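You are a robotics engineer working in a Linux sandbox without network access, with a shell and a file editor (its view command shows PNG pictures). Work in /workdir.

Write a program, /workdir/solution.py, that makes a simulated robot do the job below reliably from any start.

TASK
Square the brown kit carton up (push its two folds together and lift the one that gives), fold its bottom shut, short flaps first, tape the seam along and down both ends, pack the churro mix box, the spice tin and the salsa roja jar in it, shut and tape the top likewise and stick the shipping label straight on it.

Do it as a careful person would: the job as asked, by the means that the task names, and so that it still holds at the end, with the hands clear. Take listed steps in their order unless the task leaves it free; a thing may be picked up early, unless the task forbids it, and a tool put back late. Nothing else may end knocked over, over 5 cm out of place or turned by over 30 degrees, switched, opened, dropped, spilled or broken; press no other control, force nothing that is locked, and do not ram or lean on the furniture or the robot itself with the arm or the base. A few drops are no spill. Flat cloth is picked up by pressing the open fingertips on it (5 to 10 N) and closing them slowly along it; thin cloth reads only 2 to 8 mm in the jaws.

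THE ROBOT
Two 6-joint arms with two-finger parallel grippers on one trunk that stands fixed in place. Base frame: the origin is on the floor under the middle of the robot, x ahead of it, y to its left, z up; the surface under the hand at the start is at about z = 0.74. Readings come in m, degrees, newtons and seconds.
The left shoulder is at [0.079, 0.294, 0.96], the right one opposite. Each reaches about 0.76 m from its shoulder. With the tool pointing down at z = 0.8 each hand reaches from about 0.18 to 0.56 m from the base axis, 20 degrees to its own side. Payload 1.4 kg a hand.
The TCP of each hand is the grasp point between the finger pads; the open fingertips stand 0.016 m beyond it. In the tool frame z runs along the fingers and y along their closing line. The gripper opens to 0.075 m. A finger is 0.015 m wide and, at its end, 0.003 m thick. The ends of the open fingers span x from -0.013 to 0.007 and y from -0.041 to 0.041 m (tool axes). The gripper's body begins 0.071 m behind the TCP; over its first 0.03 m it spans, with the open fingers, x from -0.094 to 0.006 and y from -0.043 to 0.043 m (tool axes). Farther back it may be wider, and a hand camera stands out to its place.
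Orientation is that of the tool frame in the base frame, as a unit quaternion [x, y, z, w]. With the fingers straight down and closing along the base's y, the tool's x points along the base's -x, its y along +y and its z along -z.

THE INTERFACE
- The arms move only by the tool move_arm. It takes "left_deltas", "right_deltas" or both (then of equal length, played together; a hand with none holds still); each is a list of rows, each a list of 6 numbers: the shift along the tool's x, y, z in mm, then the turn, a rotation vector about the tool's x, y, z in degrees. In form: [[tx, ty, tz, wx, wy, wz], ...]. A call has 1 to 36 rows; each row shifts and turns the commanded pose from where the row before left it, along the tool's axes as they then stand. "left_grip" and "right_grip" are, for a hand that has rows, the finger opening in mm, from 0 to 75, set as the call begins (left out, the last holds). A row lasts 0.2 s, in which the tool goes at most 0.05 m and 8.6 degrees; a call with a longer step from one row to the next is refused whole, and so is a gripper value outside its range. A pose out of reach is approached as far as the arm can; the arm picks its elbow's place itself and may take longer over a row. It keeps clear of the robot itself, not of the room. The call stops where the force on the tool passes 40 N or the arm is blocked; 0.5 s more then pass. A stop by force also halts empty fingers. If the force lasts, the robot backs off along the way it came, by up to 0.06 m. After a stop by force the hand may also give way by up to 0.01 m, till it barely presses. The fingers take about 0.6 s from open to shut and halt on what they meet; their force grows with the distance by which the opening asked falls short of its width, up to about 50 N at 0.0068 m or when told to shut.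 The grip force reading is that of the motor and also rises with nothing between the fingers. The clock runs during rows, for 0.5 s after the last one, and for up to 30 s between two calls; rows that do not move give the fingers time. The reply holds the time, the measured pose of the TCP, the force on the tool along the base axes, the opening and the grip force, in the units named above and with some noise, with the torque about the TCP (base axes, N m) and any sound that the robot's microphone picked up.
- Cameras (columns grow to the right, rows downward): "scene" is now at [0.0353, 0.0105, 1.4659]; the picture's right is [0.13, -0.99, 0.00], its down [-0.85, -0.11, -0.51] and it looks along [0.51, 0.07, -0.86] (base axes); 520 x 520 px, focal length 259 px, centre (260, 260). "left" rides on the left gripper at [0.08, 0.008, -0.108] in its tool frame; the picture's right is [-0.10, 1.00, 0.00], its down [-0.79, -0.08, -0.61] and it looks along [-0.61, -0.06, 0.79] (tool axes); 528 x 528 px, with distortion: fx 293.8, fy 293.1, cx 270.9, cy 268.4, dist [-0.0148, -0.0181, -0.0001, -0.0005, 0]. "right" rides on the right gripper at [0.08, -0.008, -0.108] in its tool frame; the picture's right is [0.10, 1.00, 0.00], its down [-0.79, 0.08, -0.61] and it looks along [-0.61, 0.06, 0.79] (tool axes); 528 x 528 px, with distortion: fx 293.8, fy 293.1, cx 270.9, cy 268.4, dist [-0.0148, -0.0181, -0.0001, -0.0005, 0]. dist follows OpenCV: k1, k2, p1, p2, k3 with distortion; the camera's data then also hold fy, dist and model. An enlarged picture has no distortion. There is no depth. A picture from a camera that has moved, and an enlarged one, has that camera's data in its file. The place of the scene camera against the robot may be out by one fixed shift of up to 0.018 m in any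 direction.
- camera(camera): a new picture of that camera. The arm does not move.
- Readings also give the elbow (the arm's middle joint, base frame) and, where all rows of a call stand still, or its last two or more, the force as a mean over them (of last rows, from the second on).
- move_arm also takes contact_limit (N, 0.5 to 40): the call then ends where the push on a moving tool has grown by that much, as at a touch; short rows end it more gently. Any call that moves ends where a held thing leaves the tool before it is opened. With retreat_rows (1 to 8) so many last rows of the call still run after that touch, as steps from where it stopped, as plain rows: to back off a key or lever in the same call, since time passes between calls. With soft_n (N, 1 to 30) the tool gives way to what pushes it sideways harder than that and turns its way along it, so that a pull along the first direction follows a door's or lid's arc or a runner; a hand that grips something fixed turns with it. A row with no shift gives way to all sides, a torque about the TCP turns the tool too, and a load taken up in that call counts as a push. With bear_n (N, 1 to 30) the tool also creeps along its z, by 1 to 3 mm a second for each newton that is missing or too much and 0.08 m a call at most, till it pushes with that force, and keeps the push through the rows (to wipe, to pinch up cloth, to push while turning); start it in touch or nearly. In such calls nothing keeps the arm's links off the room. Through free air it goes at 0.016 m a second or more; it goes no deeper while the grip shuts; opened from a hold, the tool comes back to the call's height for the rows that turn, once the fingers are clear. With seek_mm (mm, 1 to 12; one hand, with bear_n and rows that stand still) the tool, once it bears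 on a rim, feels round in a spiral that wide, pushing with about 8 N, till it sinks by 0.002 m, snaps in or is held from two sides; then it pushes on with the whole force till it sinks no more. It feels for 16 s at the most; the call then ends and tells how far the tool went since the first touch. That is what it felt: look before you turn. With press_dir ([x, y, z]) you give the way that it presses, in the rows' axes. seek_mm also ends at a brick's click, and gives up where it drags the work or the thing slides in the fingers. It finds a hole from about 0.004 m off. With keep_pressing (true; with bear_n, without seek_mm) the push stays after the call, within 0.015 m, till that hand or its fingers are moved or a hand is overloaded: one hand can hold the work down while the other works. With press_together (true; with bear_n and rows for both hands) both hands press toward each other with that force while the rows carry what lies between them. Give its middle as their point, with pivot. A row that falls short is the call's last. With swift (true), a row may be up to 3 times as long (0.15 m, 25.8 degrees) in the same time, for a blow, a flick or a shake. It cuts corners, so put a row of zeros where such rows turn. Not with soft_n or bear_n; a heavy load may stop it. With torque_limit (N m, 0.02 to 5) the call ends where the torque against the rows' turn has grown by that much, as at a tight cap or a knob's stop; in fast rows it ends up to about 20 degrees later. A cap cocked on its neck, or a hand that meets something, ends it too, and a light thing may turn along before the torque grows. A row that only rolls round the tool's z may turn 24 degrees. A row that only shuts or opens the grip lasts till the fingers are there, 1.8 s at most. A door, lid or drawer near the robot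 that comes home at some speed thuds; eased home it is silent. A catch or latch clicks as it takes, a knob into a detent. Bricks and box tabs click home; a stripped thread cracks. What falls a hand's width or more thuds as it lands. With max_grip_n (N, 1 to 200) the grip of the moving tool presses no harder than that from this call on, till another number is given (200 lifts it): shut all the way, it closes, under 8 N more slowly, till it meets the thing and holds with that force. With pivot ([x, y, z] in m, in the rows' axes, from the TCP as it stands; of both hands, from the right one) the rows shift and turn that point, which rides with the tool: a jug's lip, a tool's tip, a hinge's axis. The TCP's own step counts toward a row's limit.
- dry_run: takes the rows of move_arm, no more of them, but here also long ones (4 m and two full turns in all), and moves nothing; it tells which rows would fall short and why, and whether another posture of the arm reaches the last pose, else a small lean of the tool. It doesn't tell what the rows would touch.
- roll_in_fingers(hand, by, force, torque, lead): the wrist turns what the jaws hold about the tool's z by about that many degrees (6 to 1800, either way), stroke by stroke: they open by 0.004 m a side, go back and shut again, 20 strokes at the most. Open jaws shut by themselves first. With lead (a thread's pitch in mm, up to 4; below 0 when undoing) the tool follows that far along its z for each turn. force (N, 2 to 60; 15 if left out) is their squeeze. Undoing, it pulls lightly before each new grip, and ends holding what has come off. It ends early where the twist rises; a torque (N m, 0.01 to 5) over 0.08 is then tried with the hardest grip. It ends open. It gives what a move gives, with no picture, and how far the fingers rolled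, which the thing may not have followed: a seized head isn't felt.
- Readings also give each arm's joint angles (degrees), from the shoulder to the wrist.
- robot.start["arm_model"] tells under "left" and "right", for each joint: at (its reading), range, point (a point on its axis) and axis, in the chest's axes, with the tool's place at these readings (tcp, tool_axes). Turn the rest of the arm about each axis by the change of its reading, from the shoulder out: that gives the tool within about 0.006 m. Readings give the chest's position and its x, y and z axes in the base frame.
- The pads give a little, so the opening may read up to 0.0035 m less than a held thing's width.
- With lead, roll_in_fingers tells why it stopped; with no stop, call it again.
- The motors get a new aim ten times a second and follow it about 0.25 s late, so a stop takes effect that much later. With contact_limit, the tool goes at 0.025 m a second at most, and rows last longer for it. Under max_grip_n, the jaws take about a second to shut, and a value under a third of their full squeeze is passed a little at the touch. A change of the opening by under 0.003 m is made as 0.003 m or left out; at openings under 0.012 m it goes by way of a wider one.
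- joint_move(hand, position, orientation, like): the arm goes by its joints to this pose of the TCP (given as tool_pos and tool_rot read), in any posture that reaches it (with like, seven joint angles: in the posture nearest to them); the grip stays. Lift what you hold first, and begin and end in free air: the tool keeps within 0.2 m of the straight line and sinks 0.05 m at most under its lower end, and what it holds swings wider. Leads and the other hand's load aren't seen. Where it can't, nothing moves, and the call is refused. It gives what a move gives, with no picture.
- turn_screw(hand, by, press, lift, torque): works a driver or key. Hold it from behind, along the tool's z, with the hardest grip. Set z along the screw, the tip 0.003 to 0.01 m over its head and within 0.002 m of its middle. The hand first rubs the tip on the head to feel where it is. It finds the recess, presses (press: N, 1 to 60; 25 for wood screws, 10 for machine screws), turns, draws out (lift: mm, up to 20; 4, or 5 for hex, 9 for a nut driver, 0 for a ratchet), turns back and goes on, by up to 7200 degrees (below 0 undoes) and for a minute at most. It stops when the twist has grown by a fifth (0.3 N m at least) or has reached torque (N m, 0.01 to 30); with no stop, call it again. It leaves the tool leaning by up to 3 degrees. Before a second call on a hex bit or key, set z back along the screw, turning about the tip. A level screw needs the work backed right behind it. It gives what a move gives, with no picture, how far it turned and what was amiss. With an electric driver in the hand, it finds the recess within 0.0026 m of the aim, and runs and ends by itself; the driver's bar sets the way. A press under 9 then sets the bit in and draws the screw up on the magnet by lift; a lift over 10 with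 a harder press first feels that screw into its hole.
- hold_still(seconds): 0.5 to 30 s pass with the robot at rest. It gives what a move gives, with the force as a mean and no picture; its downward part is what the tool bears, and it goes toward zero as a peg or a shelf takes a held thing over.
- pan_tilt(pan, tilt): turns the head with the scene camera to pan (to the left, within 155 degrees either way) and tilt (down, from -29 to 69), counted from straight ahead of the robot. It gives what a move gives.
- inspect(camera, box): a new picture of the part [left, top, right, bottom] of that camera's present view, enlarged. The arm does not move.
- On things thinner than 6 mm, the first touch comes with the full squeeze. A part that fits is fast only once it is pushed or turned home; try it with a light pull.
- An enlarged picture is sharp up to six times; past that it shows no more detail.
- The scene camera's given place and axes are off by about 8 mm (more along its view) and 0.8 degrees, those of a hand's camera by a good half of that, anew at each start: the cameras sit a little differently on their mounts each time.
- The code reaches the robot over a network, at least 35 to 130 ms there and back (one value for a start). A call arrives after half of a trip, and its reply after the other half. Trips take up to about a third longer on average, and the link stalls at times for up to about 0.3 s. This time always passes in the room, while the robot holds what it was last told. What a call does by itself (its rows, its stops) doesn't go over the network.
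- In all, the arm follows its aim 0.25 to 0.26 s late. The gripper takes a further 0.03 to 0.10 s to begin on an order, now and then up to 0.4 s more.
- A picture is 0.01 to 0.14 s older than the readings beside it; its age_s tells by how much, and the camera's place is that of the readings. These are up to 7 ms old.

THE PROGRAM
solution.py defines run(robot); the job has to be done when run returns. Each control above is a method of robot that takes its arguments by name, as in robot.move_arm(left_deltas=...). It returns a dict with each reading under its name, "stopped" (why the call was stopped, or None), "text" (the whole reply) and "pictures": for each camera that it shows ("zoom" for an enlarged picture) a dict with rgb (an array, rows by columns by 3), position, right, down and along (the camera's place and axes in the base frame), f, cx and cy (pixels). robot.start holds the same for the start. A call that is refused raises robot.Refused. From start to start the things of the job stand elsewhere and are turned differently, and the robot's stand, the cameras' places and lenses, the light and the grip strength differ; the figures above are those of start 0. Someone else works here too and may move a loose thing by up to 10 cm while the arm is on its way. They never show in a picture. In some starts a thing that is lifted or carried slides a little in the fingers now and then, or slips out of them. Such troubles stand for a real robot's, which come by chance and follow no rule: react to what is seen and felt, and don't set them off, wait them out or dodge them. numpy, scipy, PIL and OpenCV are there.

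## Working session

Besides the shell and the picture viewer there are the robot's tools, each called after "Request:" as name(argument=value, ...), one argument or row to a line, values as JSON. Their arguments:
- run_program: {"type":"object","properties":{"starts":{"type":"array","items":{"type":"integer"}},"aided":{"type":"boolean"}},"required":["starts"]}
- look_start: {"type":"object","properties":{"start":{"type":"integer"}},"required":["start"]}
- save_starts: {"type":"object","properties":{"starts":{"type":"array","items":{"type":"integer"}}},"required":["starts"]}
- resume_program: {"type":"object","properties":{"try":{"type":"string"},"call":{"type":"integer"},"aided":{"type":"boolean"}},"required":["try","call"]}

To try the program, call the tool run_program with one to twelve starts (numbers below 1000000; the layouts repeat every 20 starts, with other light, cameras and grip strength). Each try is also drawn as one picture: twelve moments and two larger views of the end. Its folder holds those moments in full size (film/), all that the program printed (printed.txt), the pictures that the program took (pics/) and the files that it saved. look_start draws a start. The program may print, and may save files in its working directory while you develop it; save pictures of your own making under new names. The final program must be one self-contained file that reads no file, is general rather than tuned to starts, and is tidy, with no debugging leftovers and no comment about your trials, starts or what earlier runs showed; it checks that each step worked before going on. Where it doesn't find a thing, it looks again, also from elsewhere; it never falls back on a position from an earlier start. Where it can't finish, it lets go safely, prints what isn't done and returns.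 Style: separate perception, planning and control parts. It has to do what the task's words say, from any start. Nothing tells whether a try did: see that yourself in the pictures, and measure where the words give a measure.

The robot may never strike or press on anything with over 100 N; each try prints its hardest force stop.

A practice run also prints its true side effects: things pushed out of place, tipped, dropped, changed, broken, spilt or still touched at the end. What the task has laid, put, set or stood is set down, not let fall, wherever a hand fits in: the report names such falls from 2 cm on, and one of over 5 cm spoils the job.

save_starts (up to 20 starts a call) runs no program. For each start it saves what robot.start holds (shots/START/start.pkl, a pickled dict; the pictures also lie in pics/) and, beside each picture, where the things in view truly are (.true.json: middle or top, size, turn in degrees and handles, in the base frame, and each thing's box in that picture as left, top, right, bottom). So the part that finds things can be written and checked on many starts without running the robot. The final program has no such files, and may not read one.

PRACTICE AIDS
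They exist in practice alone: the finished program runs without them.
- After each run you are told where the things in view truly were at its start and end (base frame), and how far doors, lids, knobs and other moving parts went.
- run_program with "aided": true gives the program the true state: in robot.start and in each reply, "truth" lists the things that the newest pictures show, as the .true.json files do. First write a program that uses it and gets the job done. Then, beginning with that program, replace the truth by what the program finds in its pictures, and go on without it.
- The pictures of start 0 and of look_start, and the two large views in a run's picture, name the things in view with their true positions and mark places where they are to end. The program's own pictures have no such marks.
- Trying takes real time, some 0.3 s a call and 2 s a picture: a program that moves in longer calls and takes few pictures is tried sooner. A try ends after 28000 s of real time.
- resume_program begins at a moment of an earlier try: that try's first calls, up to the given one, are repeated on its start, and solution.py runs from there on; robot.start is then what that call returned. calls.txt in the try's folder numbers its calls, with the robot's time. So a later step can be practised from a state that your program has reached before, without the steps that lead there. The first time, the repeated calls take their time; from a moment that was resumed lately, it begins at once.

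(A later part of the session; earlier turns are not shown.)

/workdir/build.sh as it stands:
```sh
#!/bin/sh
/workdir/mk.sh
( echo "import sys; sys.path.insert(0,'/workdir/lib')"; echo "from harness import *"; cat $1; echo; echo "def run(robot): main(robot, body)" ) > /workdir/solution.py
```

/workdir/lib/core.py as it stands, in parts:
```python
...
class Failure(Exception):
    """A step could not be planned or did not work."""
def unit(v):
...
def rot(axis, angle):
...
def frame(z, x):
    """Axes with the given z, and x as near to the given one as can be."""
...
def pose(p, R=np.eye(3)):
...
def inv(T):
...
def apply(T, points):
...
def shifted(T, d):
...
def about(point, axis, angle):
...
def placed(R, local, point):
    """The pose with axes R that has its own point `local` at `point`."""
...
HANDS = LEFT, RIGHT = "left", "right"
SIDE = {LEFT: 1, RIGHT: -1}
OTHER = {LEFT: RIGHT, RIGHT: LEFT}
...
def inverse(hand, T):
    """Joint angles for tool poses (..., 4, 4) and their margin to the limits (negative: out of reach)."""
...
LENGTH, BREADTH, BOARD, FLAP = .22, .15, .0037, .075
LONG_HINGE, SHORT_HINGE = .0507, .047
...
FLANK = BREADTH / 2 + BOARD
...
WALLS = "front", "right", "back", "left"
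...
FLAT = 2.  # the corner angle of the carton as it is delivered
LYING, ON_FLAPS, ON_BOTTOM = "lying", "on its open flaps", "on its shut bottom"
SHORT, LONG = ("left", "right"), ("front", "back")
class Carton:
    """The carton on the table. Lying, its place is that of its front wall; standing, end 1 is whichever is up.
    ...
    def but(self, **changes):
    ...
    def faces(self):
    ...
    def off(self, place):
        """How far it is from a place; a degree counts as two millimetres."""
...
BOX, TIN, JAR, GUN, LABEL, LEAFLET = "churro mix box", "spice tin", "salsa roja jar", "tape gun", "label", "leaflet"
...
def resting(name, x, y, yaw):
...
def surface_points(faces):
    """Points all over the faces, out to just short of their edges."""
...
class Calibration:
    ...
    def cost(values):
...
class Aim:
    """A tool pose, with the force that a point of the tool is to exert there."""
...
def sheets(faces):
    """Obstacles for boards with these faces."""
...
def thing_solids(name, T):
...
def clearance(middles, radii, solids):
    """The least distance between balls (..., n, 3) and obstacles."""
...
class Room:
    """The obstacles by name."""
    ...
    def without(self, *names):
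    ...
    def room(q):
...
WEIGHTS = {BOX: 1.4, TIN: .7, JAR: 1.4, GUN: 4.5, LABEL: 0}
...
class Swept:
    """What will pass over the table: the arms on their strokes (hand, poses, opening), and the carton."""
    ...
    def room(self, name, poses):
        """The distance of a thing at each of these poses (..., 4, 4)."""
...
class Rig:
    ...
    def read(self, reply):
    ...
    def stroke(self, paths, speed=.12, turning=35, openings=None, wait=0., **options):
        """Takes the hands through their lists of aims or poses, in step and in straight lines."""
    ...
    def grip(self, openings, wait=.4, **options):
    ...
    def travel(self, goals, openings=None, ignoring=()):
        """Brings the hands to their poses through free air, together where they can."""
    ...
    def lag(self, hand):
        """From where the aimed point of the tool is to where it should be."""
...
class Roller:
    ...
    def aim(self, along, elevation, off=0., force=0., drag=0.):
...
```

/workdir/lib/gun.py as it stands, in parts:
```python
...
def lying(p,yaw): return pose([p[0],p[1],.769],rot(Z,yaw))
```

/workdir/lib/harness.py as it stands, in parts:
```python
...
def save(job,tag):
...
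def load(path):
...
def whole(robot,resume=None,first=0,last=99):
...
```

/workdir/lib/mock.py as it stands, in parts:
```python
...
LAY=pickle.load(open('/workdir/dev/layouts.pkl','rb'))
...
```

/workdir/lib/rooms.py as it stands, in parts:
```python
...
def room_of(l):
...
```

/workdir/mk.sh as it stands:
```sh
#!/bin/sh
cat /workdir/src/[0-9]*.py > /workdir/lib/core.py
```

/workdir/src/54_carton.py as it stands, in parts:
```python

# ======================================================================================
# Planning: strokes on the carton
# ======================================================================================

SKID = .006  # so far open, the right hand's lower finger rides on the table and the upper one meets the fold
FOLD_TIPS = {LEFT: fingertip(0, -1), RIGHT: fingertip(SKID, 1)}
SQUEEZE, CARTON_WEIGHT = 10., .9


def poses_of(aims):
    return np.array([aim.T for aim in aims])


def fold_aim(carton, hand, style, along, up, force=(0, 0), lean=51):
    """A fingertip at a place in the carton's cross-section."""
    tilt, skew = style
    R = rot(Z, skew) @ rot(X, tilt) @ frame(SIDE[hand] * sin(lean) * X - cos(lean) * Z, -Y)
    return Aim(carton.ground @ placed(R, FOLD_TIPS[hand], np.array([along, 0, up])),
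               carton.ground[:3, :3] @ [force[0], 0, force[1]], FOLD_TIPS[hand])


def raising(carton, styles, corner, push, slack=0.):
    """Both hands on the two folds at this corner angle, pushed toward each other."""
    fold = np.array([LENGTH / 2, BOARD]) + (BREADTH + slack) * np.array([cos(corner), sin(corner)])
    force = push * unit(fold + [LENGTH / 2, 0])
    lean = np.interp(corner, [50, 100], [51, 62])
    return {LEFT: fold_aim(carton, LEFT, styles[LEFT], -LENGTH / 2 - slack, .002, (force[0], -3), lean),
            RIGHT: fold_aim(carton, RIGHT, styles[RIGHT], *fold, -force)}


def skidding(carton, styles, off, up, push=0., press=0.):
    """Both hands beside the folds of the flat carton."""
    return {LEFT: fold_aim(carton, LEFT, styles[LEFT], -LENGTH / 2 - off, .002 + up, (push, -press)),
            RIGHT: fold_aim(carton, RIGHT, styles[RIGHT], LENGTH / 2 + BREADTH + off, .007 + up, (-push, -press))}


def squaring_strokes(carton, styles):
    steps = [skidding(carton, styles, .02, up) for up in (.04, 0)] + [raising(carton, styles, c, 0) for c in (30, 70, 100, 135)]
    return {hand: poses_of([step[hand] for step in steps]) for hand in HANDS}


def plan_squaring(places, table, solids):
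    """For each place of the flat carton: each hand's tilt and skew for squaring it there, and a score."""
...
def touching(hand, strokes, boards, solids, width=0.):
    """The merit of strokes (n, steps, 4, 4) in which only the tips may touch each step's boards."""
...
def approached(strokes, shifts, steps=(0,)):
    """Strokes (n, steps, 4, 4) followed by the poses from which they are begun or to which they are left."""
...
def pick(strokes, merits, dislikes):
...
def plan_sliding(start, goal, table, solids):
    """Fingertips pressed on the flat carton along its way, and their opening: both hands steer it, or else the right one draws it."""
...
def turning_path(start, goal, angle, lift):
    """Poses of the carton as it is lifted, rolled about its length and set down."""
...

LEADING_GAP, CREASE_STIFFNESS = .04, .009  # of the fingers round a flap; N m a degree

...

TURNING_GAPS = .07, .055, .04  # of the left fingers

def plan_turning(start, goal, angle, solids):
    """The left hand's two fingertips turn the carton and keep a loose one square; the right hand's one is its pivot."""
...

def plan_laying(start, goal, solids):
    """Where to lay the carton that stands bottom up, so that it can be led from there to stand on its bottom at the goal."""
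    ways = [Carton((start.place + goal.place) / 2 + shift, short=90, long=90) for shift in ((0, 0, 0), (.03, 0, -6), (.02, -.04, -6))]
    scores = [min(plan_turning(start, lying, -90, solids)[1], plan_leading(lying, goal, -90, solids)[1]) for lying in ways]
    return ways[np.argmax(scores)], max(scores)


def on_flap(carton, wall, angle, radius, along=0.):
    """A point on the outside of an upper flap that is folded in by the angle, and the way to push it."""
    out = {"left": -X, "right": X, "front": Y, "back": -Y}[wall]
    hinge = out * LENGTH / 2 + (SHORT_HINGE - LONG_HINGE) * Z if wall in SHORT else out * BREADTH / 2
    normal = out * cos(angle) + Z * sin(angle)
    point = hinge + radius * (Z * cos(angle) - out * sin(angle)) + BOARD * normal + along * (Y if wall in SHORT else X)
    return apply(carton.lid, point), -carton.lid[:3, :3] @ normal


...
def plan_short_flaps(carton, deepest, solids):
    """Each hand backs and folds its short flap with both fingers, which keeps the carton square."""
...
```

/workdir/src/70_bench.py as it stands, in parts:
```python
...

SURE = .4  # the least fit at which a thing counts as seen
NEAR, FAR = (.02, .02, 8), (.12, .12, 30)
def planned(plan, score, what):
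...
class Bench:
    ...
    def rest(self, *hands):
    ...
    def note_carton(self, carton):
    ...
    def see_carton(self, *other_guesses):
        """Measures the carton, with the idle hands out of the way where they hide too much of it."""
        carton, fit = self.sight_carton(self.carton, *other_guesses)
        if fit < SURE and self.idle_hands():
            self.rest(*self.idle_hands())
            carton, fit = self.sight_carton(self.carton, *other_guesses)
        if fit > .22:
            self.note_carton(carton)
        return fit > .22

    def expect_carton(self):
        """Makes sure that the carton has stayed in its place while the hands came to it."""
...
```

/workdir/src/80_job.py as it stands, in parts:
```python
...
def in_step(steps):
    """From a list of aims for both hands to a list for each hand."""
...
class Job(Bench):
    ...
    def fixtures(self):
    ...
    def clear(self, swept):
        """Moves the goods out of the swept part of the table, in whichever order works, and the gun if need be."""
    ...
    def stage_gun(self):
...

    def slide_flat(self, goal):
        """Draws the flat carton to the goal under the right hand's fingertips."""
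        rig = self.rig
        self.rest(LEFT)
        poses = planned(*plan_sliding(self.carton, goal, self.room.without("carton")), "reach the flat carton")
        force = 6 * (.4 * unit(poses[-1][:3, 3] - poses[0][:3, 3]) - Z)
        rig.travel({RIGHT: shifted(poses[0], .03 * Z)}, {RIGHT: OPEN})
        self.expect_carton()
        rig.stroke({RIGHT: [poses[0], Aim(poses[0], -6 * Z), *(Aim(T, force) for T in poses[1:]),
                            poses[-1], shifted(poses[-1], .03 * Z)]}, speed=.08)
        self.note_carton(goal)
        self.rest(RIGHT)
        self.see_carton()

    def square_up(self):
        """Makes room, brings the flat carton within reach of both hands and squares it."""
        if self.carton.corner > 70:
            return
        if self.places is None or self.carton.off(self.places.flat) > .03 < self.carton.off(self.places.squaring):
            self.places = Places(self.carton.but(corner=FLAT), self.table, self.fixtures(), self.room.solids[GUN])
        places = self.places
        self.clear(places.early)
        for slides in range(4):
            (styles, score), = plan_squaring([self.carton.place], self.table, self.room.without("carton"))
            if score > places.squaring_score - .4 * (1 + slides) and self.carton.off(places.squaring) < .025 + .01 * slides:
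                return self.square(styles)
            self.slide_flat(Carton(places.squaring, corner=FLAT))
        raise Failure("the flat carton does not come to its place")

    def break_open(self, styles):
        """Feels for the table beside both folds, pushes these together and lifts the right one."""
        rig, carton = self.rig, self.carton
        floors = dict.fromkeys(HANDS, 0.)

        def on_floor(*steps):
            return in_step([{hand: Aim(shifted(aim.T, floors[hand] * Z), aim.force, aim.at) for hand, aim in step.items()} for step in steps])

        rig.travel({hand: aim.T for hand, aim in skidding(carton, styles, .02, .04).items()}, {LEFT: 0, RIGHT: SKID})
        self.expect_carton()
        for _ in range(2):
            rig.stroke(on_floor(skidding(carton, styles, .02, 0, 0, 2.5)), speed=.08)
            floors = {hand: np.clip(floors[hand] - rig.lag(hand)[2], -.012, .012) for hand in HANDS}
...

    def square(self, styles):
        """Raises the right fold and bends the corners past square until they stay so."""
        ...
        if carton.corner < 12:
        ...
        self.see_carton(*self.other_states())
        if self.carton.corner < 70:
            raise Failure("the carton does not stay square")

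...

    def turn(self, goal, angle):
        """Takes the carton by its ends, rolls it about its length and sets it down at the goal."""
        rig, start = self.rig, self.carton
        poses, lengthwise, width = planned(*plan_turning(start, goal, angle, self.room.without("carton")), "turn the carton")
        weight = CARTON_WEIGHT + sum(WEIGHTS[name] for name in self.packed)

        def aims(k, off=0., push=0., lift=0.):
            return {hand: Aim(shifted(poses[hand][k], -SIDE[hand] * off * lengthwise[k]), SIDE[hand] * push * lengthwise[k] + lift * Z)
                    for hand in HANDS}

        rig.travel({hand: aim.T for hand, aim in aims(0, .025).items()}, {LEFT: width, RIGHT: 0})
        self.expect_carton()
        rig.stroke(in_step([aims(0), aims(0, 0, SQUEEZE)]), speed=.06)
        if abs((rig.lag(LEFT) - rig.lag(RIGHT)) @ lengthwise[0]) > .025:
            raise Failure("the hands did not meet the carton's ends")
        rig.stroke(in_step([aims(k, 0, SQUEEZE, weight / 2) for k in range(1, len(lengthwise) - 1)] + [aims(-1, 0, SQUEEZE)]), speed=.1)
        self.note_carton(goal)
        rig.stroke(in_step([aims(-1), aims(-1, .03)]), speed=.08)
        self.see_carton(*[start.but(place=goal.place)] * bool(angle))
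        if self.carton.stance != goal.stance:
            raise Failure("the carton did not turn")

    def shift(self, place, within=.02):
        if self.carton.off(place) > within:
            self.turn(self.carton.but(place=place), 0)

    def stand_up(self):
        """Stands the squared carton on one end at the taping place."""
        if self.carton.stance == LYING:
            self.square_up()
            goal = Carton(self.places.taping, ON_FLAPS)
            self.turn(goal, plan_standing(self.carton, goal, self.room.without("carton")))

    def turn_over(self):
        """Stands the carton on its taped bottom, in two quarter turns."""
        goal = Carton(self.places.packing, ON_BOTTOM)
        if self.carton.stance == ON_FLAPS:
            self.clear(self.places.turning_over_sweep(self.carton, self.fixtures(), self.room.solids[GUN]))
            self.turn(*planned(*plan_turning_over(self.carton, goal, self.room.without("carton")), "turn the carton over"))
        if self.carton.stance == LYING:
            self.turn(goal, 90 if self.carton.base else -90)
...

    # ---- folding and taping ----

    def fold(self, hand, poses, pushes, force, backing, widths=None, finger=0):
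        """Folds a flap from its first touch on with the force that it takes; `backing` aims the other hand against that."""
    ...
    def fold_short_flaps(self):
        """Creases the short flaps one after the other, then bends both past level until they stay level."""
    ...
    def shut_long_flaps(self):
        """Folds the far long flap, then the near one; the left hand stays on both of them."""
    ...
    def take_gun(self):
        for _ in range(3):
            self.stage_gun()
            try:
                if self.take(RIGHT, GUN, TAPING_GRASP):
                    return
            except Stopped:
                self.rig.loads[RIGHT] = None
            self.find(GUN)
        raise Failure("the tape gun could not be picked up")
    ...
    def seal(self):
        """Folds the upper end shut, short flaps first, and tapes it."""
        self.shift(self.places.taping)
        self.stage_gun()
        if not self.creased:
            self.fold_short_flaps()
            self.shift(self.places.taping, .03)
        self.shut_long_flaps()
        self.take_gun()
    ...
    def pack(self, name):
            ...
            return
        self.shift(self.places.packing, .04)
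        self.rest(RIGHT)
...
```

```bash
cd /workdir; python - <<'E'
p='src/54_carton.py';s=open(p).read()
a=s.index("LEADING_GAP, CREASE");b=s.index("TURNING_GAPS = ")
new='''LEADING_GAP = .04  # of the fingers round a flap


def plan_leading(start, goal, solids):
    """A hand and its poses as it slides the standing carton by an upright long flap."""
    path = turning_path(start, goal, 0, .002)
    styles = np.array(list(itertools.product((0, -.03, .03), range(-45, 46, 15), (-1, 1))))
    plans = []
    for wall, sign in (("back", 1), ("front", -1)):
        middle = np.array([0, LONG_HINGE + .042, sign * (BREADTH + BOARD) / 2])
        strokes = path @ np.array([pose(middle + along * X, rot(Z, lean) @ frame(-Y, side * X)) for along, lean, side in styles])[:, None]
        others = sheets(np.delete(start.faces(), 5 + 2 * WALLS.index(wall), 0))
        for hand in HANDS:
            merits = touching(hand, approached(strokes, .06 * Z, (0, -1)), [others], solids, LEADING_GAP)
            poses, score = pick(strokes, merits, np.abs(styles) @ [6, .004, 0] + .1 * (hand == RIGHT))
            plans.append(((hand, poses), score))
    return max(plans, key=lambda plan: plan[1])


'''
s=s[:a]+new+s[b:]
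a=s.index("def plan_laying(");b=s.index("def on_flap(")
new='''def plan_turning_over(start, goal, solids):
    """The carton halfway from standing bottom up to standing on its bottom, and the angle of both quarter turns."""
    ways = [(Carton(goal.place, short=90, long=90), -90), (Carton(goal.place, base=90), 90)]
    scores = [min(plan_turning(*ends, angle, solids)[1] for ends in ((start, lying), (lying, goal))) for lying, angle in ways]
    return ways[np.argmax(scores)], max(scores)


'''
s=s[:a]+new+s[b:];open(p,'w').write(s)

open('src/58_places.py','w').write('''

# ======================================================================================
# Planning: where on the table each part of the job is done
# ======================================================================================

DRIFT = np.array([0, 0, -4])  # of the carton's place as it is squared


def turning_sweep(start, goal, angle, solids, gun):
    """What a turn sweeps over; it keeps off the gun if it can."""
    plan, score = plan_turning(start, goal, angle, solids + gun)
    poses, lengthwise, width = plan if score > 0 else plan_turning(start, goal, angle, solids)[0]
    strokes = [(hand, [shifted(T, -SIDE[hand] * off * along) for T, along in zip(poses[hand], lengthwise) for off in (0, .03)],
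                width * (hand == LEFT)) for hand in HANDS]
    return Swept(strokes, [start, goal])


class Places:
    """The carton's places for squaring, taping, packing and labelling, and what is swept over before and after taping."""

    def __init__(self, flat, table, solids, gun):
        front, self.flat = table[0], flat.place
        self.taping = np.array([max(.425, front + .105), -.165, -82])
        self.labelling = [self.taping, self.taping + [0, -.035, 17], self.taping + [0, -.06, 0], self.taping + [0, .08, 0]]
        packings = [(x, y, -88) for y in (-.035, -.06) for x in (.4, .38, .36) for x in [max(x, front + .1)]]
        self.packing = np.array(max(packings, key=lambda place: min(
            clearance(surface_points(Carton(place, ON_BOTTOM).faces()), 0, solids[1:]), .055)))
        standing = Carton(self.taping, ON_FLAPS)

        def ranked(places, obstacles, cost):
            plans = [(score - 1.5 * flat.off(place) - .1 * (flat.off(place) > 0) - cost(place), np.array(place), styles, score)
                     for place, (styles, score) in zip(places, plan_squaring(places, table, obstacles))]
            return sorted(plans, key=lambda plan: -plan[0])

        def unwieldy(place):
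            return -np.mean([np.clip(self.turnable(place + k * DRIFT, solids), -1, .3) for k in (0, 2)])

        grid = itertools.product(np.arange(.37, .51, .03), np.arange(-.17, .02, .03), (-102, -96, -90))
        best = ranked([flat.place, *grid], solids, lambda place: abs(place[2] + 90 - 60 * place[1]) / 20 + 2 * place[1])[:14]
        costs = {tuple(plan[1]): unwieldy(plan[1]) for plan in best}
        plans = ranked(list(costs), solids, lambda place: costs[place] + .4) + ranked(list(costs), solids + gun, costs.get)
        rank, self.squaring, styles, self.squaring_score = max(plans, key=lambda plan: plan[0])
        if rank < -3:
            raise Failure("there is no place to square the carton")
        self.early = Swept([(hand, poses, 0) for hand, poses in squaring_strokes(flat.but(place=self.squaring), styles).items()],
                           [flat.but(place=place) for place in np.linspace(flat.place, self.squaring, 5)])
        self.early += turning_sweep(Carton(self.squaring + DRIFT), standing, -90, solids, gun)
        self.late = self.turning_over_sweep(standing, solids, [])

    def turnable(self, place, solids):
        """The score for standing the squared carton up from this place."""
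        return plan_turning(Carton(place), Carton(self.taping, ON_FLAPS), -90, solids)[1]

    def turning_over_sweep(self, standing, solids, gun):
        standing, upright = standing.but(short=90, long=90), Carton(self.taping, ON_BOTTOM)
        (lying, angle), _ = plan_turning_over(standing, upright, solids)
        return (turning_sweep(standing, lying, angle, solids, gun) + turning_sweep(lying, upright, angle, solids, gun)
                + Swept(cartons=[upright.but(place=place) for place in np.linspace(self.taping, self.packing, 3)]))
''')

p='src/80_job.py';s=open(p).read()
a=s.index("    def slide_flat(");b=s.index("    def square(self")
new='''    def slide_flat(self, goal):
        """Draws the flat carton to the goal under the fingertips."""
        rig = self.rig
        strokes, width = planned(*plan_sliding(self.carton, goal, self.table, self.room.without("carton")), "reach the flat carton")
        self.rest(*set(HANDS) - set(strokes))
        rig.travel({hand: shifted(poses[0], .03 * Z) for hand, poses in strokes.items()}, dict.fromkeys(strokes, width))
        self.expect_carton()
        for hand, poses in strokes.items():
            force = 5 * (.4 * unit(poses[-1][:3, 3] - poses[0][:3, 3]) - Z)
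            strokes[hand] = [poses[0], Aim(poses[0], -5 * Z), *(Aim(T, force) for T in poses[1:]), poses[-1], shifted(poses[-1], .03 * Z)]
        rig.stroke(strokes, speed=.08)
        self.note_carton(goal)
        self.rest(*strokes)
        self.see_carton()

    def square_up(self):
        """Makes room, brings the flat carton within reach of both hands and squares it."""
        if self.carton.corner > 76:
            return
        if self.places is None or self.carton.corner < 12 and self.carton.off(self.places.flat) > .03 < self.carton.off(self.places.squaring):
            self.places = Places(self.carton.but(corner=FLAT), self.table, self.fixtures(), self.room.solids[GUN])
        places = self.places
        self.clear(places.early)
        for slides in range(4):
            (styles, score), = plan_squaring([self.carton.place], self.table, self.room.without("carton"))
            near = self.carton.off(places.squaring) < .025 + .01 * slides and abs(self.carton.place[2] - places.squaring[2]) < 4 + 2 * slides
            if score > places.squaring_score - .4 * (1 + slides) and near or self.carton.corner > 12 and score > 0:
                return self.square(styles)
            self.slide_flat(Carton(places.squaring, corner=FLAT))
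        raise Failure("the flat carton does not come to its place")

    def break_open(self, styles):
        """Feels for the table beside both folds, pushes the carton against the left fingertip and lifts the right fold."""
        rig, carton = self.rig, self.carton
        floors = dict.fromkeys(HANDS, 0.)

        def on_floor(*steps):
            return in_step([{hand: Aim(shifted(aim.T, floors[hand] * Z), aim.force, aim.at) for hand, aim in step.items()} for step in steps])

        rig.travel({hand: aim.T for hand, aim in skidding(carton, styles, .014, .04).items()}, {LEFT: 0, RIGHT: SKID})
        self.expect_carton()
        for _ in range(2):
            rig.stroke(on_floor(skidding(carton, styles, .014, 0, 0, 2.5)), speed=.08)
            floors = {hand: np.clip(floors[hand] - rig.lag(hand)[2], -.012, .012) for hand in HANDS}
        along = carton.ground[:3, 0]
        carton = carton.but(place=carton.place - (.014 + rig.lag(LEFT) @ along) * along)
        self.note_carton(carton)
        steps = [skidding(carton, styles, 0, 0, push, 2.5) for push in (0, 5, 8, 13)]
        for step, up, push in zip(steps[2:], (.04, .05), (8, 13)):
            step[RIGHT] = fold_aim(carton, RIGHT, styles[RIGHT], .257, up, (-push, 0))
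        rig.stroke(on_floor(*steps), speed=.04)

'''
s=s[:a]+new+s[b:]
s=s.replace('''        rig, carton = self.rig, self.carton
        if carton.corner < 12:
            self.break_open(styles)
        else:''','''        rig = self.rig
        if self.carton.corner < 12:
            self.break_open(styles)
            carton = self.carton
        else:
            carton = self.carton''')
s=s.replace('''        if self.carton.corner < 70:
            raise Failure("the carton does not stay square")''','''        if self.carton.corner <= 76:
            raise Failure("the carton does not stay square")''')
a=s.index("    def turn(self, goal");b=s.index("    # ---- folding and taping")
new='''    def turn(self, goal, angle):
        """Takes the carton by its ends, rolls it about its length and sets it down at the goal."""
        rig, start = self.rig, self.carton
        poses, lengthwise, width = planned(*plan_turning(start, goal, angle, self.room.without("carton")), "turn the carton")
        weight = CARTON_WEIGHT + sum(WEIGHTS[name] for name in self.packed)
        squeeze = (SQUEEZE if angle or not start.loose else SQUEEZE / 2) + len(self.packed)

        def aims(k, off=0., push=0., lift=0.):
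            return {hand: Aim(shifted(poses[hand][k], -SIDE[hand] * off * lengthwise[k]), SIDE[hand] * push * lengthwise[k] + lift * Z)
                    for hand in HANDS}

        rig.travel({hand: aim.T for hand, aim in aims(0, .025).items()}, {LEFT: width, RIGHT: 0})
        self.expect_carton()
        rig.stroke(in_step([aims(0), aims(0, 0, squeeze)]), speed=.06)
        if abs((rig.lag(LEFT) - rig.lag(RIGHT)) @ lengthwise[0]) > .022:
            raise Failure("the hands did not meet the carton's ends")
        rig.stroke(in_step([aims(k, 0, squeeze, weight / 2) for k in range(1, len(lengthwise) - 1)] + [aims(-1, 0, squeeze)]), speed=.1)
        self.note_carton(goal)
        rig.stroke(in_step([aims(-1), aims(-1, .03)]), speed=.08)
        if not self.see_carton(*[start.but(place=goal.place)] * bool(angle)) or self.carton.stance != goal.stance:
            raise Failure("the carton did not turn")

    def lead(self, goal):
        """Slides the standing carton to the goal by an upright long flap."""
        rig = self.rig
        hand, poses = planned(*plan_leading(self.carton, goal, self.room.without("carton")), "take the carton by a flap")
        self.rest(OTHER[hand])
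        rig.travel({hand: shifted(poses[0], .06 * Z)}, {hand: LEADING_GAP})
        self.expect_carton()
        rig.stroke({hand: poses[:1]})
        rig.grip({hand: .001}, max_grip_n=200)
        drag = (CARTON_WEIGHT + sum(WEIGHTS[name] for name in self.packed)) / 2 * unit(poses[-1][:3, 3] - poses[0][:3, 3])
        rig.stroke({hand: [*(Aim(T, drag) for T in poses[1:]), poses[-1]]}, speed=.1)
        self.note_carton(goal)
        rig.grip({hand: LEADING_GAP})
        rig.stroke({hand: [shifted(poses[-1], .06 * Z)]}, speed=.2)
        self.see_carton()

    def shift(self, place, within=.02):
        for tries in range(3):
            goal = self.carton.but(place=place)
            if self.carton.off(place) < within + .008 * tries:
                return
            if self.carton.stance != LYING and self.carton.long.max() < 20:
                self.lead(goal)
            else:
                self.turn(goal, 0)

    def stand_up(self):
        """Stands the squared carton bottom up at the taping place, from a place where the hands can."""
        if self.carton.stance == LYING:
            self.square_up()
            solids = self.room.without("carton")
            if self.places.turnable(self.carton.place, solids) < -.4:
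                places = [self.places.squaring + shift for shift in itertools.product((0, .03), (0, -.04), (-8, -4, 0))]
                self.shift(max(places, key=lambda place: self.places.turnable(place, solids)), .006)
            self.turn(Carton(self.places.taping, ON_FLAPS), -90)

    def turn_over(self):
        """Stands the carton on its taped bottom, in two quarter turns."""
        goal = Carton(self.places.taping, ON_BOTTOM)
        if self.carton.stance == ON_FLAPS:
            self.clear(self.places.turning_over_sweep(self.carton, self.fixtures(), self.room.solids[GUN]))
            if plan_turning_over(self.carton, goal, self.room.without("carton"))[1] < -.3:
                self.shift(goal.place, .008)
            self.turn(*planned(*plan_turning_over(self.carton, goal, self.room.without("carton")), "turn the carton over"))
        if self.carton.stance == LYING:
            angle = 90 if self.carton.base else -90
            if plan_turning(self.carton, goal, angle, self.room.without("carton"))[1] < -.3:
                self.shift(goal.place, .008)
            self.turn(goal, angle)

'''
s=s[:a]+new+s[b:]
s=s.replace('''        self.shift(self.places.taping)
        self.stage_gun()
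        if not self.creased:
            self.fold_short_flaps()
            self.shift(self.places.taping, .03)
        self.shut_long_flaps()''','''        self.stage_gun()
        if not self.creased:
            if plan_short_flaps(self.carton.but(short=0), 140, self.room.without("carton"))[1] < .3:
                self.shift(self.places.taping)
            self.fold_short_flaps()
        self.shift(self.places.taping, .025)
        self.shut_long_flaps()''')
s=s.replace("self.shift(self.places.packing, .04)","self.shift(self.places.packing, .035)")
open(p,'w').write(s)
p='src/70_bench.py';s=open(p).read()
s=s.replace('''        if fit > .22:
            self.note_carton(carton)
        return fit > .22''','''        if fit > LIKELY:
            self.note_carton(carton)
        return fit > LIKELY''').replace('''SURE = .4  # the least fit at which a thing counts as seen''','''SURE, LIKELY = .4, .3  # the least fits at which a thing counts as seen''')
open(p,'w').write(s)
E
./mk.sh; cat dd; time ./dd 0 1 2 3 4 5 6 7 8 9 10 11 2>&1 | tail -40
```

```text
#!/bin/sh
# dry runs, two at a time; prints failures and totals
cd /workdir; ./build.sh ${SCRIPT:-dev/full.py}
printf '%s\n' "$@" | xargs -P2 -I{} sh -c 'timeout 400 python dry.py {} > /tmp/d{}.txt 2>&1'
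for s in "$@"; do grep -E "${PAT:-^==|FAIL|Error|core.py|False \[|found}" /tmp/d$s.txt | cut -c1-170 | head -${N:-12}; done
== 0
== time 540 cpu 35 pics 63 beyond []
== 1
== time 553 cpu 38 pics 65 beyond []
== 2
== time 548 cpu 33 pics 65 beyond []
== 3
[157 251s] FAIL whole/turn_over/planned no way to turn the carton over
[160 255s] FAIL whole/turn_over/planned no way to turn the carton over
[162 257s] FAIL whole/turn_over/planned no way to turn the carton over
[164 259s] FAIL whole/turn_over/planned no way to turn the carton over
  File "/workdir/lib/core.py", line 2689, in attempt
  File "/workdir/lib/core.py", line 2442, in turn_over
  File "/workdir/lib/core.py", line 1952, in planned
== time 274 cpu 28 pics 42 beyond []
== 4
== time 529 cpu 36 pics 61 beyond []
== 5
== time 576 cpu 35 pics 69 beyond []
== 6
== time 537 cpu 30 pics 63 beyond []
== 7
== time 539 cpu 33 pics 63 beyond []
== 8
== time 558 cpu 36 pics 67 beyond []
== 9
== time 515 cpu 31 pics 59 beyond []
== 10
  File "/workdir/lib/core.py", line 2388, in turn
  File "/workdir/lib/core.py", line 1846, in travel
  File "/workdir/lib/core.py", line 1037, in find_route
== time 152 cpu 66 pics 26 beyond []
== 11
== time 536 cpu 37 pics 63 beyond []
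real	4m5.068s
user	7m30.082s
sys	0m7.152s
```

```bash
cd /workdir; tail -12 /tmp/d10.txt | cut -c1-170; cat > dev/m1.py <<'E'
import sys;sys.path.insert(0,'/workdir/lib')
from rooms import *
for lay in (3,10,8):
  S=room_of(LAY[lay]).without()
  def sc(p):
    A,B=Carton(p,ON_FLAPS,short=90,long=90),Carton(p,ON_BOTTOM)
    return [min(plan_turning(*e,a,S)[1] for e in((A,L),(L,B))) for L,a in ((Carton(p,short=90,long=90),-90),(Carton(p,base=90),90))]
  ds=(-100,-91,-82,-73);print(lay,ds)
  for x in (.36,.39,.425):
    print(x,' | '.join(' '.join('/'.join('%2d'%(10*v) if v>-9 else ' .' for v in sc((x,y,d))) for d in ds) for y in (-.2,-.165,-.13)))
E
python dev/m1.py
```

```text
  File "/workdir/lib/core.py", line 2388, in turn
    rig.travel({hand: aim.T for hand, aim in aims(0, .025).items()}, {LEFT: width, RIGHT: 0})
    ~~~~~~~~~~^^^^^^^^^^^^^^^^^^^^^^^^^^^^^^^^^^^^^^^^^^^^^^^^^^^^^^^^^^^^^^^^^^^^^^^^^^^^^^^
  File "/workdir/lib/core.py", line 1846, in travel
    routes[hand] = find_route(hand, at[hand], targets[hand], balls[hand], solids, other)
                   ~~~~~~~~~~^^^^^^^^^^^^^^^^^^^^^^^^^^^^^^^^^^^^^^^^^^^^^^^^^^^^^^^^^^^
  File "/workdir/lib/core.py", line 1037, in find_route
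    raise Failure(f"no clear way for the {hand} arm")
core.Failure: no clear way for the left arm
[59 140s]  confirm tape  True [480 -545 45] None
[68 150s]  confirm tape  True [356 -471 -13] None
== time 152 cpu 66 pics 26 beyond []
3 (-100, -91, -82, -73)
0.36  ./ 3  3/ .  ./ .  ./ . |  ./ 1  3/ .  ./ .  ./ . |  ./ 1  ./ .  ./ .  ./ .
0.39  ./ 2  1/ 0  2/ .  ./ . |  ./ . -2/ .  2/ .  ./ . |  ./ .  ./ .  ./ .  ./ .
0.425  ./ .  ./ 0  0/ .  0/ . |  ./ .  ./ .  ./ .  ./ . |  ./ .  ./ .  ./ .  ./ .
10 (-100, -91, -82, -73)
0.36  3/ 3  4/ .  ./ .  ./ . | -1/ 1  ./ .  ./ .  ./ . |  ./ .  ./ .  ./ .  ./ .
0.39  0/ 3  2/ 0  2/ .  ./ . |  ./ . -1/ .  ./ .  ./ . |  ./ .  ./ .  ./ .  ./ .
0.425 -1/ 2  0/ 3  0/ .  0/ . |  ./ .  ./ .  ./ .  ./ . |  ./ .  ./ .  ./ .  ./ .
8 (-100, -91, -82, -73)
0.36  4/ 3  6/ .  ./ .  ./ . |  1/ 1  4/ .  ./ .  ./ . |  1/ 1  1/ .  ./ .  ./ .
0.39  3/ 3  6/ 0  2/ .  ./ . |  1/ 1  3/ .  2/ .  ./ . |  1/ 1  1/ .  2/ .  ./ .
0.425  ./ 3  0/ 3  5/ .  0/ . |  ./ 3  5/ 3  6/ .  ./ . | -1/ 2  3/ 3  4/ .  ./ .
```

```bash
cd /workdir; python - <<'E'
p='src/58_places.py';s=open(p).read()
s=s.replace('''        standing = Carton(self.taping, ON_FLAPS)

''','''        standing = Carton(self.taping, ON_FLAPS)

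        def turning_over(place):
            score = plan_turning_over(Carton(place, ON_FLAPS, short=90, long=90), Carton(place, ON_BOTTOM), solids)[1]
            return min(score, .4) - 3 * standing.off(place)

        shifts = [(0, 0, 0), (0, 0, -8), (-.03, -.035, -8), (0, -.035, -8), (-.03, -.065, -12), (-.06, -.04, -10), (0, -.07, -10)]
        self.turning = max((np.maximum(self.taping + shift, [front + .1, -1, -180]) for shift in shifts), key=turning_over)

''')
s=s.replace('''        standing, upright = standing.but(short=90, long=90), Carton(self.taping, ON_BOTTOM)
''','''        standing, upright = standing.but(place=self.turning, short=90, long=90), Carton(self.turning, ON_BOTTOM)
''').replace("np.linspace(self.taping, self.packing, 3)","np.linspace(self.turning, self.packing, 3)")
s=s.replace("for squaring, taping, packing and labelling","for squaring, taping, turning over, packing and labelling")
open(p,'w').write(s)
p='src/80_job.py';s=open(p).read()
s=s.replace('''        goal = Carton(self.places.taping, ON_BOTTOM)
        if self.carton.stance == ON_FLAPS:''','''        goal = Carton(self.places.turning, ON_BOTTOM)
        if self.carton.stance == ON_FLAPS:''')
s=s.replace('''[1] < -.3:
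                self.shift(goal.place, .008)''','''[1] < .1:
                self.shift(goal.place, .012)''')
open(p,'w').write(s)
E
./mk.sh; cat > dev/m2.py <<'E'
import sys;sys.path.insert(0,'/workdir/lib')
from rooms import *
import time
for k in range(12):
    l=LAY[k];S=room_of(l).without();t=time.time();P=Places(Carton(l['carton'],corner=FLAT),l['table'],S,thing_solids(GUN,resting(GUN,*l['things'][GUN])))
    (po,le,w),sc=plan_turning(Carton(P.squaring+DRIFT),Carton(P.taping,ON_FLAPS),-90,S)
    print(k,P.squaring,'%.1f'%P.squaring_score,[round(P.turnable(P.squaring+j*DRIFT,S),1) for j in(0,1,2,3)],P.turning,'%.1f'%plan_turning_over(Carton(P.turning,ON_FLAPS,short=90,long=90),Carton(P.turning,ON_BOTTOM),S)[1],inverse(LEFT,po[LEFT][0])[0].round(),w,'%.1fs'%(time.time()-t))
E
python dev/m2.py | sed 's/np.float64//g'
```

```text
0 [   0.37   -0.14 -102.  ] 1.9 [(0.2), (0.5), (0.1), (-0.0)] [  0.42  -0.17 -82.  ] 0.6 [ 25.  51. 129. -73.  20. -77.] 0.07 3.9s
1 [  0.4   -0.11 -96.  ] 1.9 [(0.2), (0.3), (0.2), (0.1)] [  0.42  -0.17 -82.  ] 0.6 [ 20.  51. 132. -76.  22. -76.] 0.07 3.9s
2 [  0.4   -0.11 -96.  ] 1.9 [(0.2), (0.3), (0.2), (0.1)] [  0.43  -0.17 -82.  ] 0.6 [ 20.  51. 132. -76.  22. -76.] 0.07 4.0s
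3 [  0.37  -0.08 -96.  ] 1.8 [(0.2), (-0.0), (-0.0), (-9.0)] [  0.42  -0.2  -90.  ] 0.3 [ 17.  42. 139. -61.  17. -74.] 0.07 4.3s
4 [  0.37  -0.08 -96.  ] 1.7 [(0.2), (-0.0), (-0.0), (-9.0)] [  0.42  -0.17 -82.  ] 0.6 [ 17.  42. 139. -61.  17. -74.] 0.07 4.7s
5 [  0.46  -0.14 -96.  ] 1.8 [(0.6), (0.6), (0.6), (0.2)] [  0.48  -0.17 -82.  ] 0.6 [ 21.  56. 115. -64.  23. -75.] 0.07 5.2s
6 [  0.46  -0.14 -96.  ] 1.8 [(0.6), (0.6), (0.6), (0.2)] [  0.47  -0.17 -82.  ] 0.6 [ 21.  56. 115. -64.  23. -75.] 0.07 5.4s
7 [  0.4   -0.11 -96.  ] 1.9 [(0.2), (0.3), (0.2), (0.1)] [  0.42  -0.17 -82.  ] 0.6 [ 20.  51. 132. -76.  22. -76.] 0.07 5.2s
8 [   0.4    -0.14 -102.  ] 1.8 [(0.5), (0.4), (0.2), (-0.1)] [  0.42  -0.17 -82.  ] 0.6 [ 23.  52. 122. -65.  18. -79.] 0.07 4.9s
9 [   0.4    -0.14 -102.  ] 1.9 [(0.5), (0.4), (0.2), (-0.4)] [  0.42  -0.17 -82.  ] 0.6 [ 23.  52. 122. -65.  18. -79.] 0.07 4.0s
10 [  0.37  -0.17 -96.  ] 1.8 [(-0.1), (0.2), (0.1), (0.1)] [  0.42  -0.2  -90.  ] 0.3 [ 31.  47. 130. -71.  30. -60.] 0.07 4.0s
11 [  0.46  -0.14 -96.  ] 1.8 [(0.6), (0.6), (0.6), (-0.3)] [  0.42  -0.17 -82.  ] 0.6 [ 21.  56. 115. -64.  23. -75.] 0.07 4.1s
```

```bash
cd /workdir; cat > dev/y4.py <<'E'
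def body(robot):
    b=load('/workdir/runs/035_start16/ck_1.pkl')
    b.places=Places(b.carton.but(corner=FLAT),b.table,b.fixtures(),b.room.solids[GUN]);say(b.places.squaring,b.places.turning,b.places.turnable(b.carton.place,b.fixtures()))
    save(b,'x');whole(robot,'ck_x.pkl',2)
E
./build.sh dev/y4.py
```

```text
(no output)
```

Request:
resume_program(
  try="035_start16",
  call=53,
  aided=true,
)

```text
start 16: the program ran to its end; ended at 393 s after 215 calls; force stops 0; side effects: none; picture: runs/040_start16/film.png
truly, at the start (base frame, m): brown kit carton middle [0.528, -0.083, 0.742], turned -94.0 degrees; churro mix box middle [0.439, 0.095, 0.759], turned 136.0 degrees; brown kit carton inside top [0.483, -0.08, 0.818], turned -94.0 degrees; spice tin middle [0.568, 0.252, 0.756], turned -12.0 degrees; salsa roja jar middle [0.424, 0.303, 0.76], turned 141.0 degrees; shipping label middle [0.665, 0.175, 0.815], turned -90.0 degrees; brown kit carton front bottom flap middle [0.439, -0.077, 0.742], turned to 0.0 degrees (shut 90.0, open 0.0); brown kit carton left bottom flap middle [0.445, -0.042, 0.748], turned to 0.0 degrees (shut 90.0, open 0.0); brown kit carton back bottom flap middle [0.429, -0.226, 0.751], turned to 0.0 degrees (shut 90.0, open 0.0); brown kit carton left wall middle [0.53, -0.048, 0.748], turned to 2.0 degrees (shut 90.0, open 0.0); brown kit carton back wall middle [0.518, -0.232, 0.751], turned to 178.0 degrees (shut 90.0, open 0.0); brown kit carton left top flap middle [0.615, -0.053, 0.748], turned to 0.0 degrees (shut 90.0, open 0.0); brown kit carton front top flap middle [0.616, -0.089, 0.742], turned to 0.0 degrees (shut 90.0, open 0.0); brown kit carton back top flap middle [0.606, -0.238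, 0.751], turned to 0.0 degrees (shut 90.0, open 0.0); folded teal t-shirt middle [0.576, 0.738, 0.791], turned -90.0 degrees
truly, at the end (base frame, m): churro mix box middle [0.505, 0.385, 0.759], turned 150.0 degrees; spice tin middle [0.568, 0.252, 0.756], turned -12.0 degrees; salsa roja jar middle [0.424, 0.303, 0.76], turned 141.0 degrees; shipping label middle [0.665, 0.175, 0.815], turned -90.0 degrees; red tape gun middle [0.496, -0.571, 0.767], turned 118.0 degrees
truly, parts that move: brown kit carton front bottom flap turns from 90 (shut) to 0 (open) degrees: 0 at the start, 0 to 0.1 on the way, 0.1 at the end; brown kit carton left bottom flap turns from 90 (shut) to 0 (open) degrees: 0 at the start, 0 to 0 on the way, 0 at the end; brown kit carton back bottom flap turns from 90 (shut) to 0 (open) degrees: 0 at the start, 0 to 0.1 on the way, 0.1 at the end; brown kit carton left wall turns from 90 (shut) to 0 (open) degrees: 2 at the start, 2 to 90.1 on the way, 30.4 at the end; brown kit carton back wall turns from 90 (shut) to 0 (open) degrees: 178 at the start, 89.9 to 178 on the way, 134.3 at the end; brown kit carton left top flap turns from 90 (shut) to 0 (open) degrees: 0 at the start, 0 to 1.2 on the way, 1 at the end; brown kit carton front top flap turns from 90 (shut) to 0 (open) degrees: 0 at the start, 0 to 2.1 on the way, 0.7 at the end; brown kit carton back top flap turns from 90 (shut) to 0 (open) degrees: 0 at the start, 0 to 1.8 on the way, 1.5 at the end
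```

```bash
cd /workdir; cut -c1-150 runs/040_start16/log.txt | head -14; head -16 runs/040_start16/trace.txt | cut -c1-190
```

```text
[53 87s] [  0.46  -0.08 -96.  ] [  0.46   -0.165 -82.   ] 0.009505676956566816
[55 94s]  see turn/expect_carton 0.87 lying [443 -30 -97] c89 [0 0 0 0] err [-4 6 0] c89 [0 0 0 -0]
[61 103s]  see stand_up/turn 0.12 on its op [372 -134 -102] c92 [-4 -5 -5 1] err [-54 -12 -10] c54 [0 -0 0 0]
[63 106s]  see stand_up/turn 0.17 on its op [375 -124 -92] c94 [0 0 5 0] err [-52 -2 1] c54 [0 -0 0 0]
[63 106s] FAIL _run_code/whole/stand_up/turn the carton did not turn
[65 108s]  see whole/recover 0.30 on its op [372 -122 -95] c90 [62 63 1 -3] err [-55 -0 -2] c54 [0 -0 0 0]
[66 108s]  see whole/recover 0.30 on its op [372 -122 -95] c89 [62 63 1 -4] err [-55 -0 -2] c54 [0 -0 0 0]
[66 108s] DONE 2 standing it bottom up
[68 115s]  confirm tape  True [500 -520 11] [10 4 1]
[77 126s]  confirm tape  True [527 -513 61] [10 6 1]
[79 129s]  see fold_short_flaps/expect_carton 0.16 on its op [369 -129 -96] c94 [-0 -2 -1 7] err [-58 -7 -3] c58 [0 -0 0 0]
[95 155s]  see seal/fold_short_flaps 0.29 on its op [372 -120 -94] c90 [81 92 2 -7] err [-55 -0 -1] c58 [0 -0 0 0]
[97 159s]  see seal/fold_short_flaps 0.20 on its op [371 -120 -95] c89 [93 73 -0 -2] err [-56 0 -2] c58 [0 -0 0 0]
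[99 164s]  see shut_long_flaps/expect_carton 0.10 on its op [369 -120 -97] c87 [72 99 0 1] err [-58 0 -4] c58 [0 -0 0 0]
54 94s stand_up/turn/travel L lag[1 0 2] F[-1 -2 3] w70 R lag[1 1 -1] F[1 0 -1] w0 | [447 -36 742] -97 0 c89 [0 0 0 -0]  
58 97s stand_up/turn/stroke L lag[3 -1 4] F[-8 1 -3] w70 R lag[-2 -3 0] F[9 -1 0] w0 | [444 -35 742] -99 0 c90 [0 0 0 -0]  
59 101s stand_up/turn/stroke L lag[24 4 43] F[-3 -3 4] w70 R lag[-33 -18 32] F[1 -0 5] w0 | [418 -130 744] -96 2 c83 [0 0 0 -0]  
60 103s stand_up/turn/stroke L lag[1 -1 -3] F[2 2 -1] w70 R lag[-5 -0 5] F[-1 -1 1] w0 | [426 -122 742] -92 0 c54 [0 -0 0 0]  
62 106s see_carton/rest/travel L lag[-0 -0 -1] F[-2 3 2] w70 R lag[0 -1 -2] F[-0 1 0] w0 | [427 -122 742] -93 0 c54 [0 -0 0 0]  
64 108s let_go/back_off/stroke L lag[0 0 -1] F[-1 0 3] w70 R lag[0 -1 -1] F[-2 -0 -1] w0 | [427 -122 742] -93 0 c54 [0 -0 0 0]  
67 115s carry/take/travel R lag[0 2 5] F[-2 -1 1] w75 | [427 -122 742] -93 0 c54 [0 -0 0 0]  
69 117s carry/take/stroke R lag[-0 -0 2] F[-3 -2 -1] w75 | [427 -122 742] -93 0 c54 [0 -0 0 0]  
70 118s carry/take/grip R lag[-0 -1 1] F[-0 -1 0] w22 | [427 -122 742] -93 0 c54 [0 -0 0 0]  
71 119s carry/take/stroke R lag[-4 -2 -4] F[-4 -3 -3] w22 | [427 -122 742] -93 0 c54 [0 -0 0 0]  
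72 121s carry/put/travel R lag[-3 -5 -8] F[2 6 -6] w22 | [427 -122 742] -93 0 c58 [0 -0 0 0]  
73 123s carry/put/stroke R lag[0 8 12] F[0 1 -1] w22 | [427 -122 742] -93 0 c58 [0 -0 0 0]  
74 123s carry/put/stroke R lag[2 8 7] F[2 3 0] w22 | [427 -122 742] -93 0 c58 [0 -0 0 0]  
75 125s carry/put/grip R lag[1 1 0] F[-1 -1 -0] w75 | [427 -122 742] -93 0 c58 [0 -0 0 0]  
76 126s carry/put/stroke R lag[-1 -0 -4] F[-1 -4 -1] w75 | [427 -122 742] -93 0 c58 [0 -0 0 0]  
78 129s seal/fold_short_flaps/travel L lag[-1 0 2] F[2 4 1] w50 R lag[2 -0 -2] F[3 6 2] w50 | [427 -122 742] -93 0 c58 [0 -0 0 0]  
```

```bash
cd /workdir
python - <<'E'
p='src/54_carton.py';s=open(p).read()
a=s.index("LEADING_GAP = ");b=s.index("TURNING_GAPS = ")
new='''LEADING_GAP = .06  # of the fingers round a flap


def plan_flap_grip(carton, end, wall, path, bends, solids):
    """A hand and its poses as it holds a long flap, which is bent out by these angles along the carton's path."""
    side = 1 if wall == "back" else -1
    crease = np.array([0, end * LONG_HINGE, side * (BREADTH + BOARD) / 2])
    flaps = path @ np.array([about(crease, X, end * side * bend) for bend in bends])
    styles = np.array(list(itertools.product((0, -.03, .03), range(-60, 61, 10), (-1, 1))))
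    strokes = flaps @ np.array([pose(crease + [along, end * .036, 0], rot(Z, lean) @ frame(-end * Y, sign * X)) for along, lean, sign in styles])[:, None]
    strokes = approached(strokes, .055 * end * flaps[[0, -1], :3, 1], (0, -1))
    others = sheets(np.delete(carton.faces(), 4 + 2 * WALLS.index(wall) + (end > 0), 0))
    plans = []
    for hand in HANDS:
        merits = touching(hand, strokes, [others], solids, LEADING_GAP)
        poses, score = pick(strokes, merits, np.abs(styles) @ [6, .003, 0] + .1 * (hand == RIGHT))
        plans.append(((hand, poses), score))
    return max(plans, key=lambda plan: plan[1])


def plan_leading(start, goal, solids):
    """Sliding the standing carton by an upright long flap."""
    path = turning_path(start, goal, 0, .002)
    return max((plan_flap_grip(start, 1, wall, path, np.zeros(len(path)), solids) for wall in LONG), key=lambda plan: plan[1])


STANDING = np.array([(0, 18, 0), (20, 3, .004), (40, 0, .016), (60, 4, .018), (78, 7, .012), (78, 7, 0), (90, -4, 0)])  # roll, flap's bend, lift


def plan_standing(lying, goal, solids):
    """Rolling the carton up by the upper flap of its near end; its far lower edge is set down first."""
    corners = apply(inv(lying.T), lying.faces().reshape(-1, 3))
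    edge = np.array([0, corners[:, 1].max(), -FLANK])
    upright = pose(goal.T[:3, 3], goal.ground[:3, :3] @ rot(X, -90))
    path = []
    for roll, _, lift in STANDING:
        t = min(roll / STANDING[-2, 0], 1)
        R = rot(Z, t * (goal.place[2] - lying.place[2])) @ lying.T[:3, :3] @ rot(X, -roll)
        path.append(placed(R, edge, apply(lying.T, edge) * (1 - t) + apply(upright, edge) * t + lift * Z))
    return plan_flap_grip(lying, -1, "back", np.array(path), STANDING[:, 1], solids)


'''
s=s[:a]+new+s[b:];open(p,'w').write(s)
E
./mk.sh; cat > dev/m1.py <<'E'
import sys;sys.path.insert(0,'/workdir/lib')
from rooms import *
S=Room().without();mode=sys.argv[1];tp=(.425,-.165,-82);pk=(.4,-.035,-88)
def sc(x,y,d):
    p=(x,y,d)
    if mode=='up': (h,P),s=plan_standing(Carton(p),Carton(pk,ON_FLAPS),S)
    if mode=='goal': (h,P),s=plan_standing(Carton((.43,-.12,-98)),Carton(p,ON_FLAPS),S)
    if mode=='up2': (h,P),s=plan_standing(Carton(p,short=90,long=90),Carton(pk,ON_BOTTOM),S)
    if mode=='sf': return plan_short_flaps(Carton(p,ON_FLAPS),140,S)[1],' '
    return s,h
ds=range(-110,-65,10);print(mode,list(ds))
for x in (.35,.39,.43,.47):
    print(x,' | '.join(' '.join('%2d%s'%(10*v,h[0]) if v>-9 else ' . ' for v,h in [sc(x,y,d) for d in ds]) for y in (-.16,-.1,-.04,.02)))
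E
for m in up goal up2 sf; do python dev/m1.py $m; done
```

```text
up [-110, -100, -90, -80, -70]
0.35  8l  4l  .   .   .  |  7l  3l -3l  .   .  | -1l  0l -3r  .   .  |  .   .  -3r -1r -3r
0.39  8l  8l  4l  .   .  |  8l  8l  6l -1l  .  |  0l  6l  7l  3l  .  | -1r  0r  4r  5l  1l
0.43  8l  8l  8l  7l  .  |  8l  8l  8l  8l  4l |  7r  8l  8l  8l  8l |  6r  7r  7r  8l  8l
0.47  8l  8l  8l  8l  8l |  8l  8l  8l  8l  8l |  8l  8l  8l  8l  8l |  7r  7r  8l  8l  8l
goal [-110, -100, -90, -80, -70]
0.35  7r  8l  8l  8l  8l |  8l  8l  8l  8l  8l |  8l  8l  8l  8l  8l |  8l  8l  8l  8l  8l
0.39  7r  5r  8l  8l  8l |  7r  8l  8l  8l  8l |  5r  8l  8l  8l  8l |  3l  8l  8l  8l  8l
0.43  3r  3r  2l  8l  8l |  3r  3r  8l  8l  8l |  0r  3l  8l  8l  8l | -2r  8l  8l  8l  8l
0.47  0r -2r  .   3l  8l |  0r -2r  .   8l  8l | -2r  .   5l  8l  8l |  .   .   8l  8l  8l
up2 [-110, -100, -90, -80, -70]
0.35  8l  4l  .   .   .  |  7l  3l -3l  .   .  |  0l  0l -3r  .   .  |  .   .  -3r -1r -3r
0.39  8l  8l  4l  .  -3r |  9l  8l  6l -1l  .  |  3l  7l  7l  3l  0r | -1r  3l  4r  7r  3r
0.43  9l  8l  8l  7l -3r |  9l  9l  8l  8l  4l |  7r  9l  9l  8l  8l |  6r  7r  9l  9l  8l
0.47  9l  9l  9l  8l  8l |  9l  9l  9l  9l  8l |  9l  9l  9l  9l  9l |  8r  8r  9l  9l  9l
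sf [-110, -100, -90, -80, -70]
0.35 -3   0   0   0  -2  | -1  -3   0   0   0  |  0  -3  -3   0   0  |  0   0  -3  -2   0 
0.39 -2   0   0   0  -2  | -1  -2   0   0  -2  |  0  -1  -2   0   0  |  0   0  -3   0   0 
0.43 -2   0   0  -2  -7  |  0  -2   0   0  -2  |  0   0  -1   0  -2  | -1   0  -2   0   0 
0.47  .   0   0  -3  -17  | -5  -1   0  -2  -6  | -6   0   0   0  -6  | -6   0  -1   0  -6 
```

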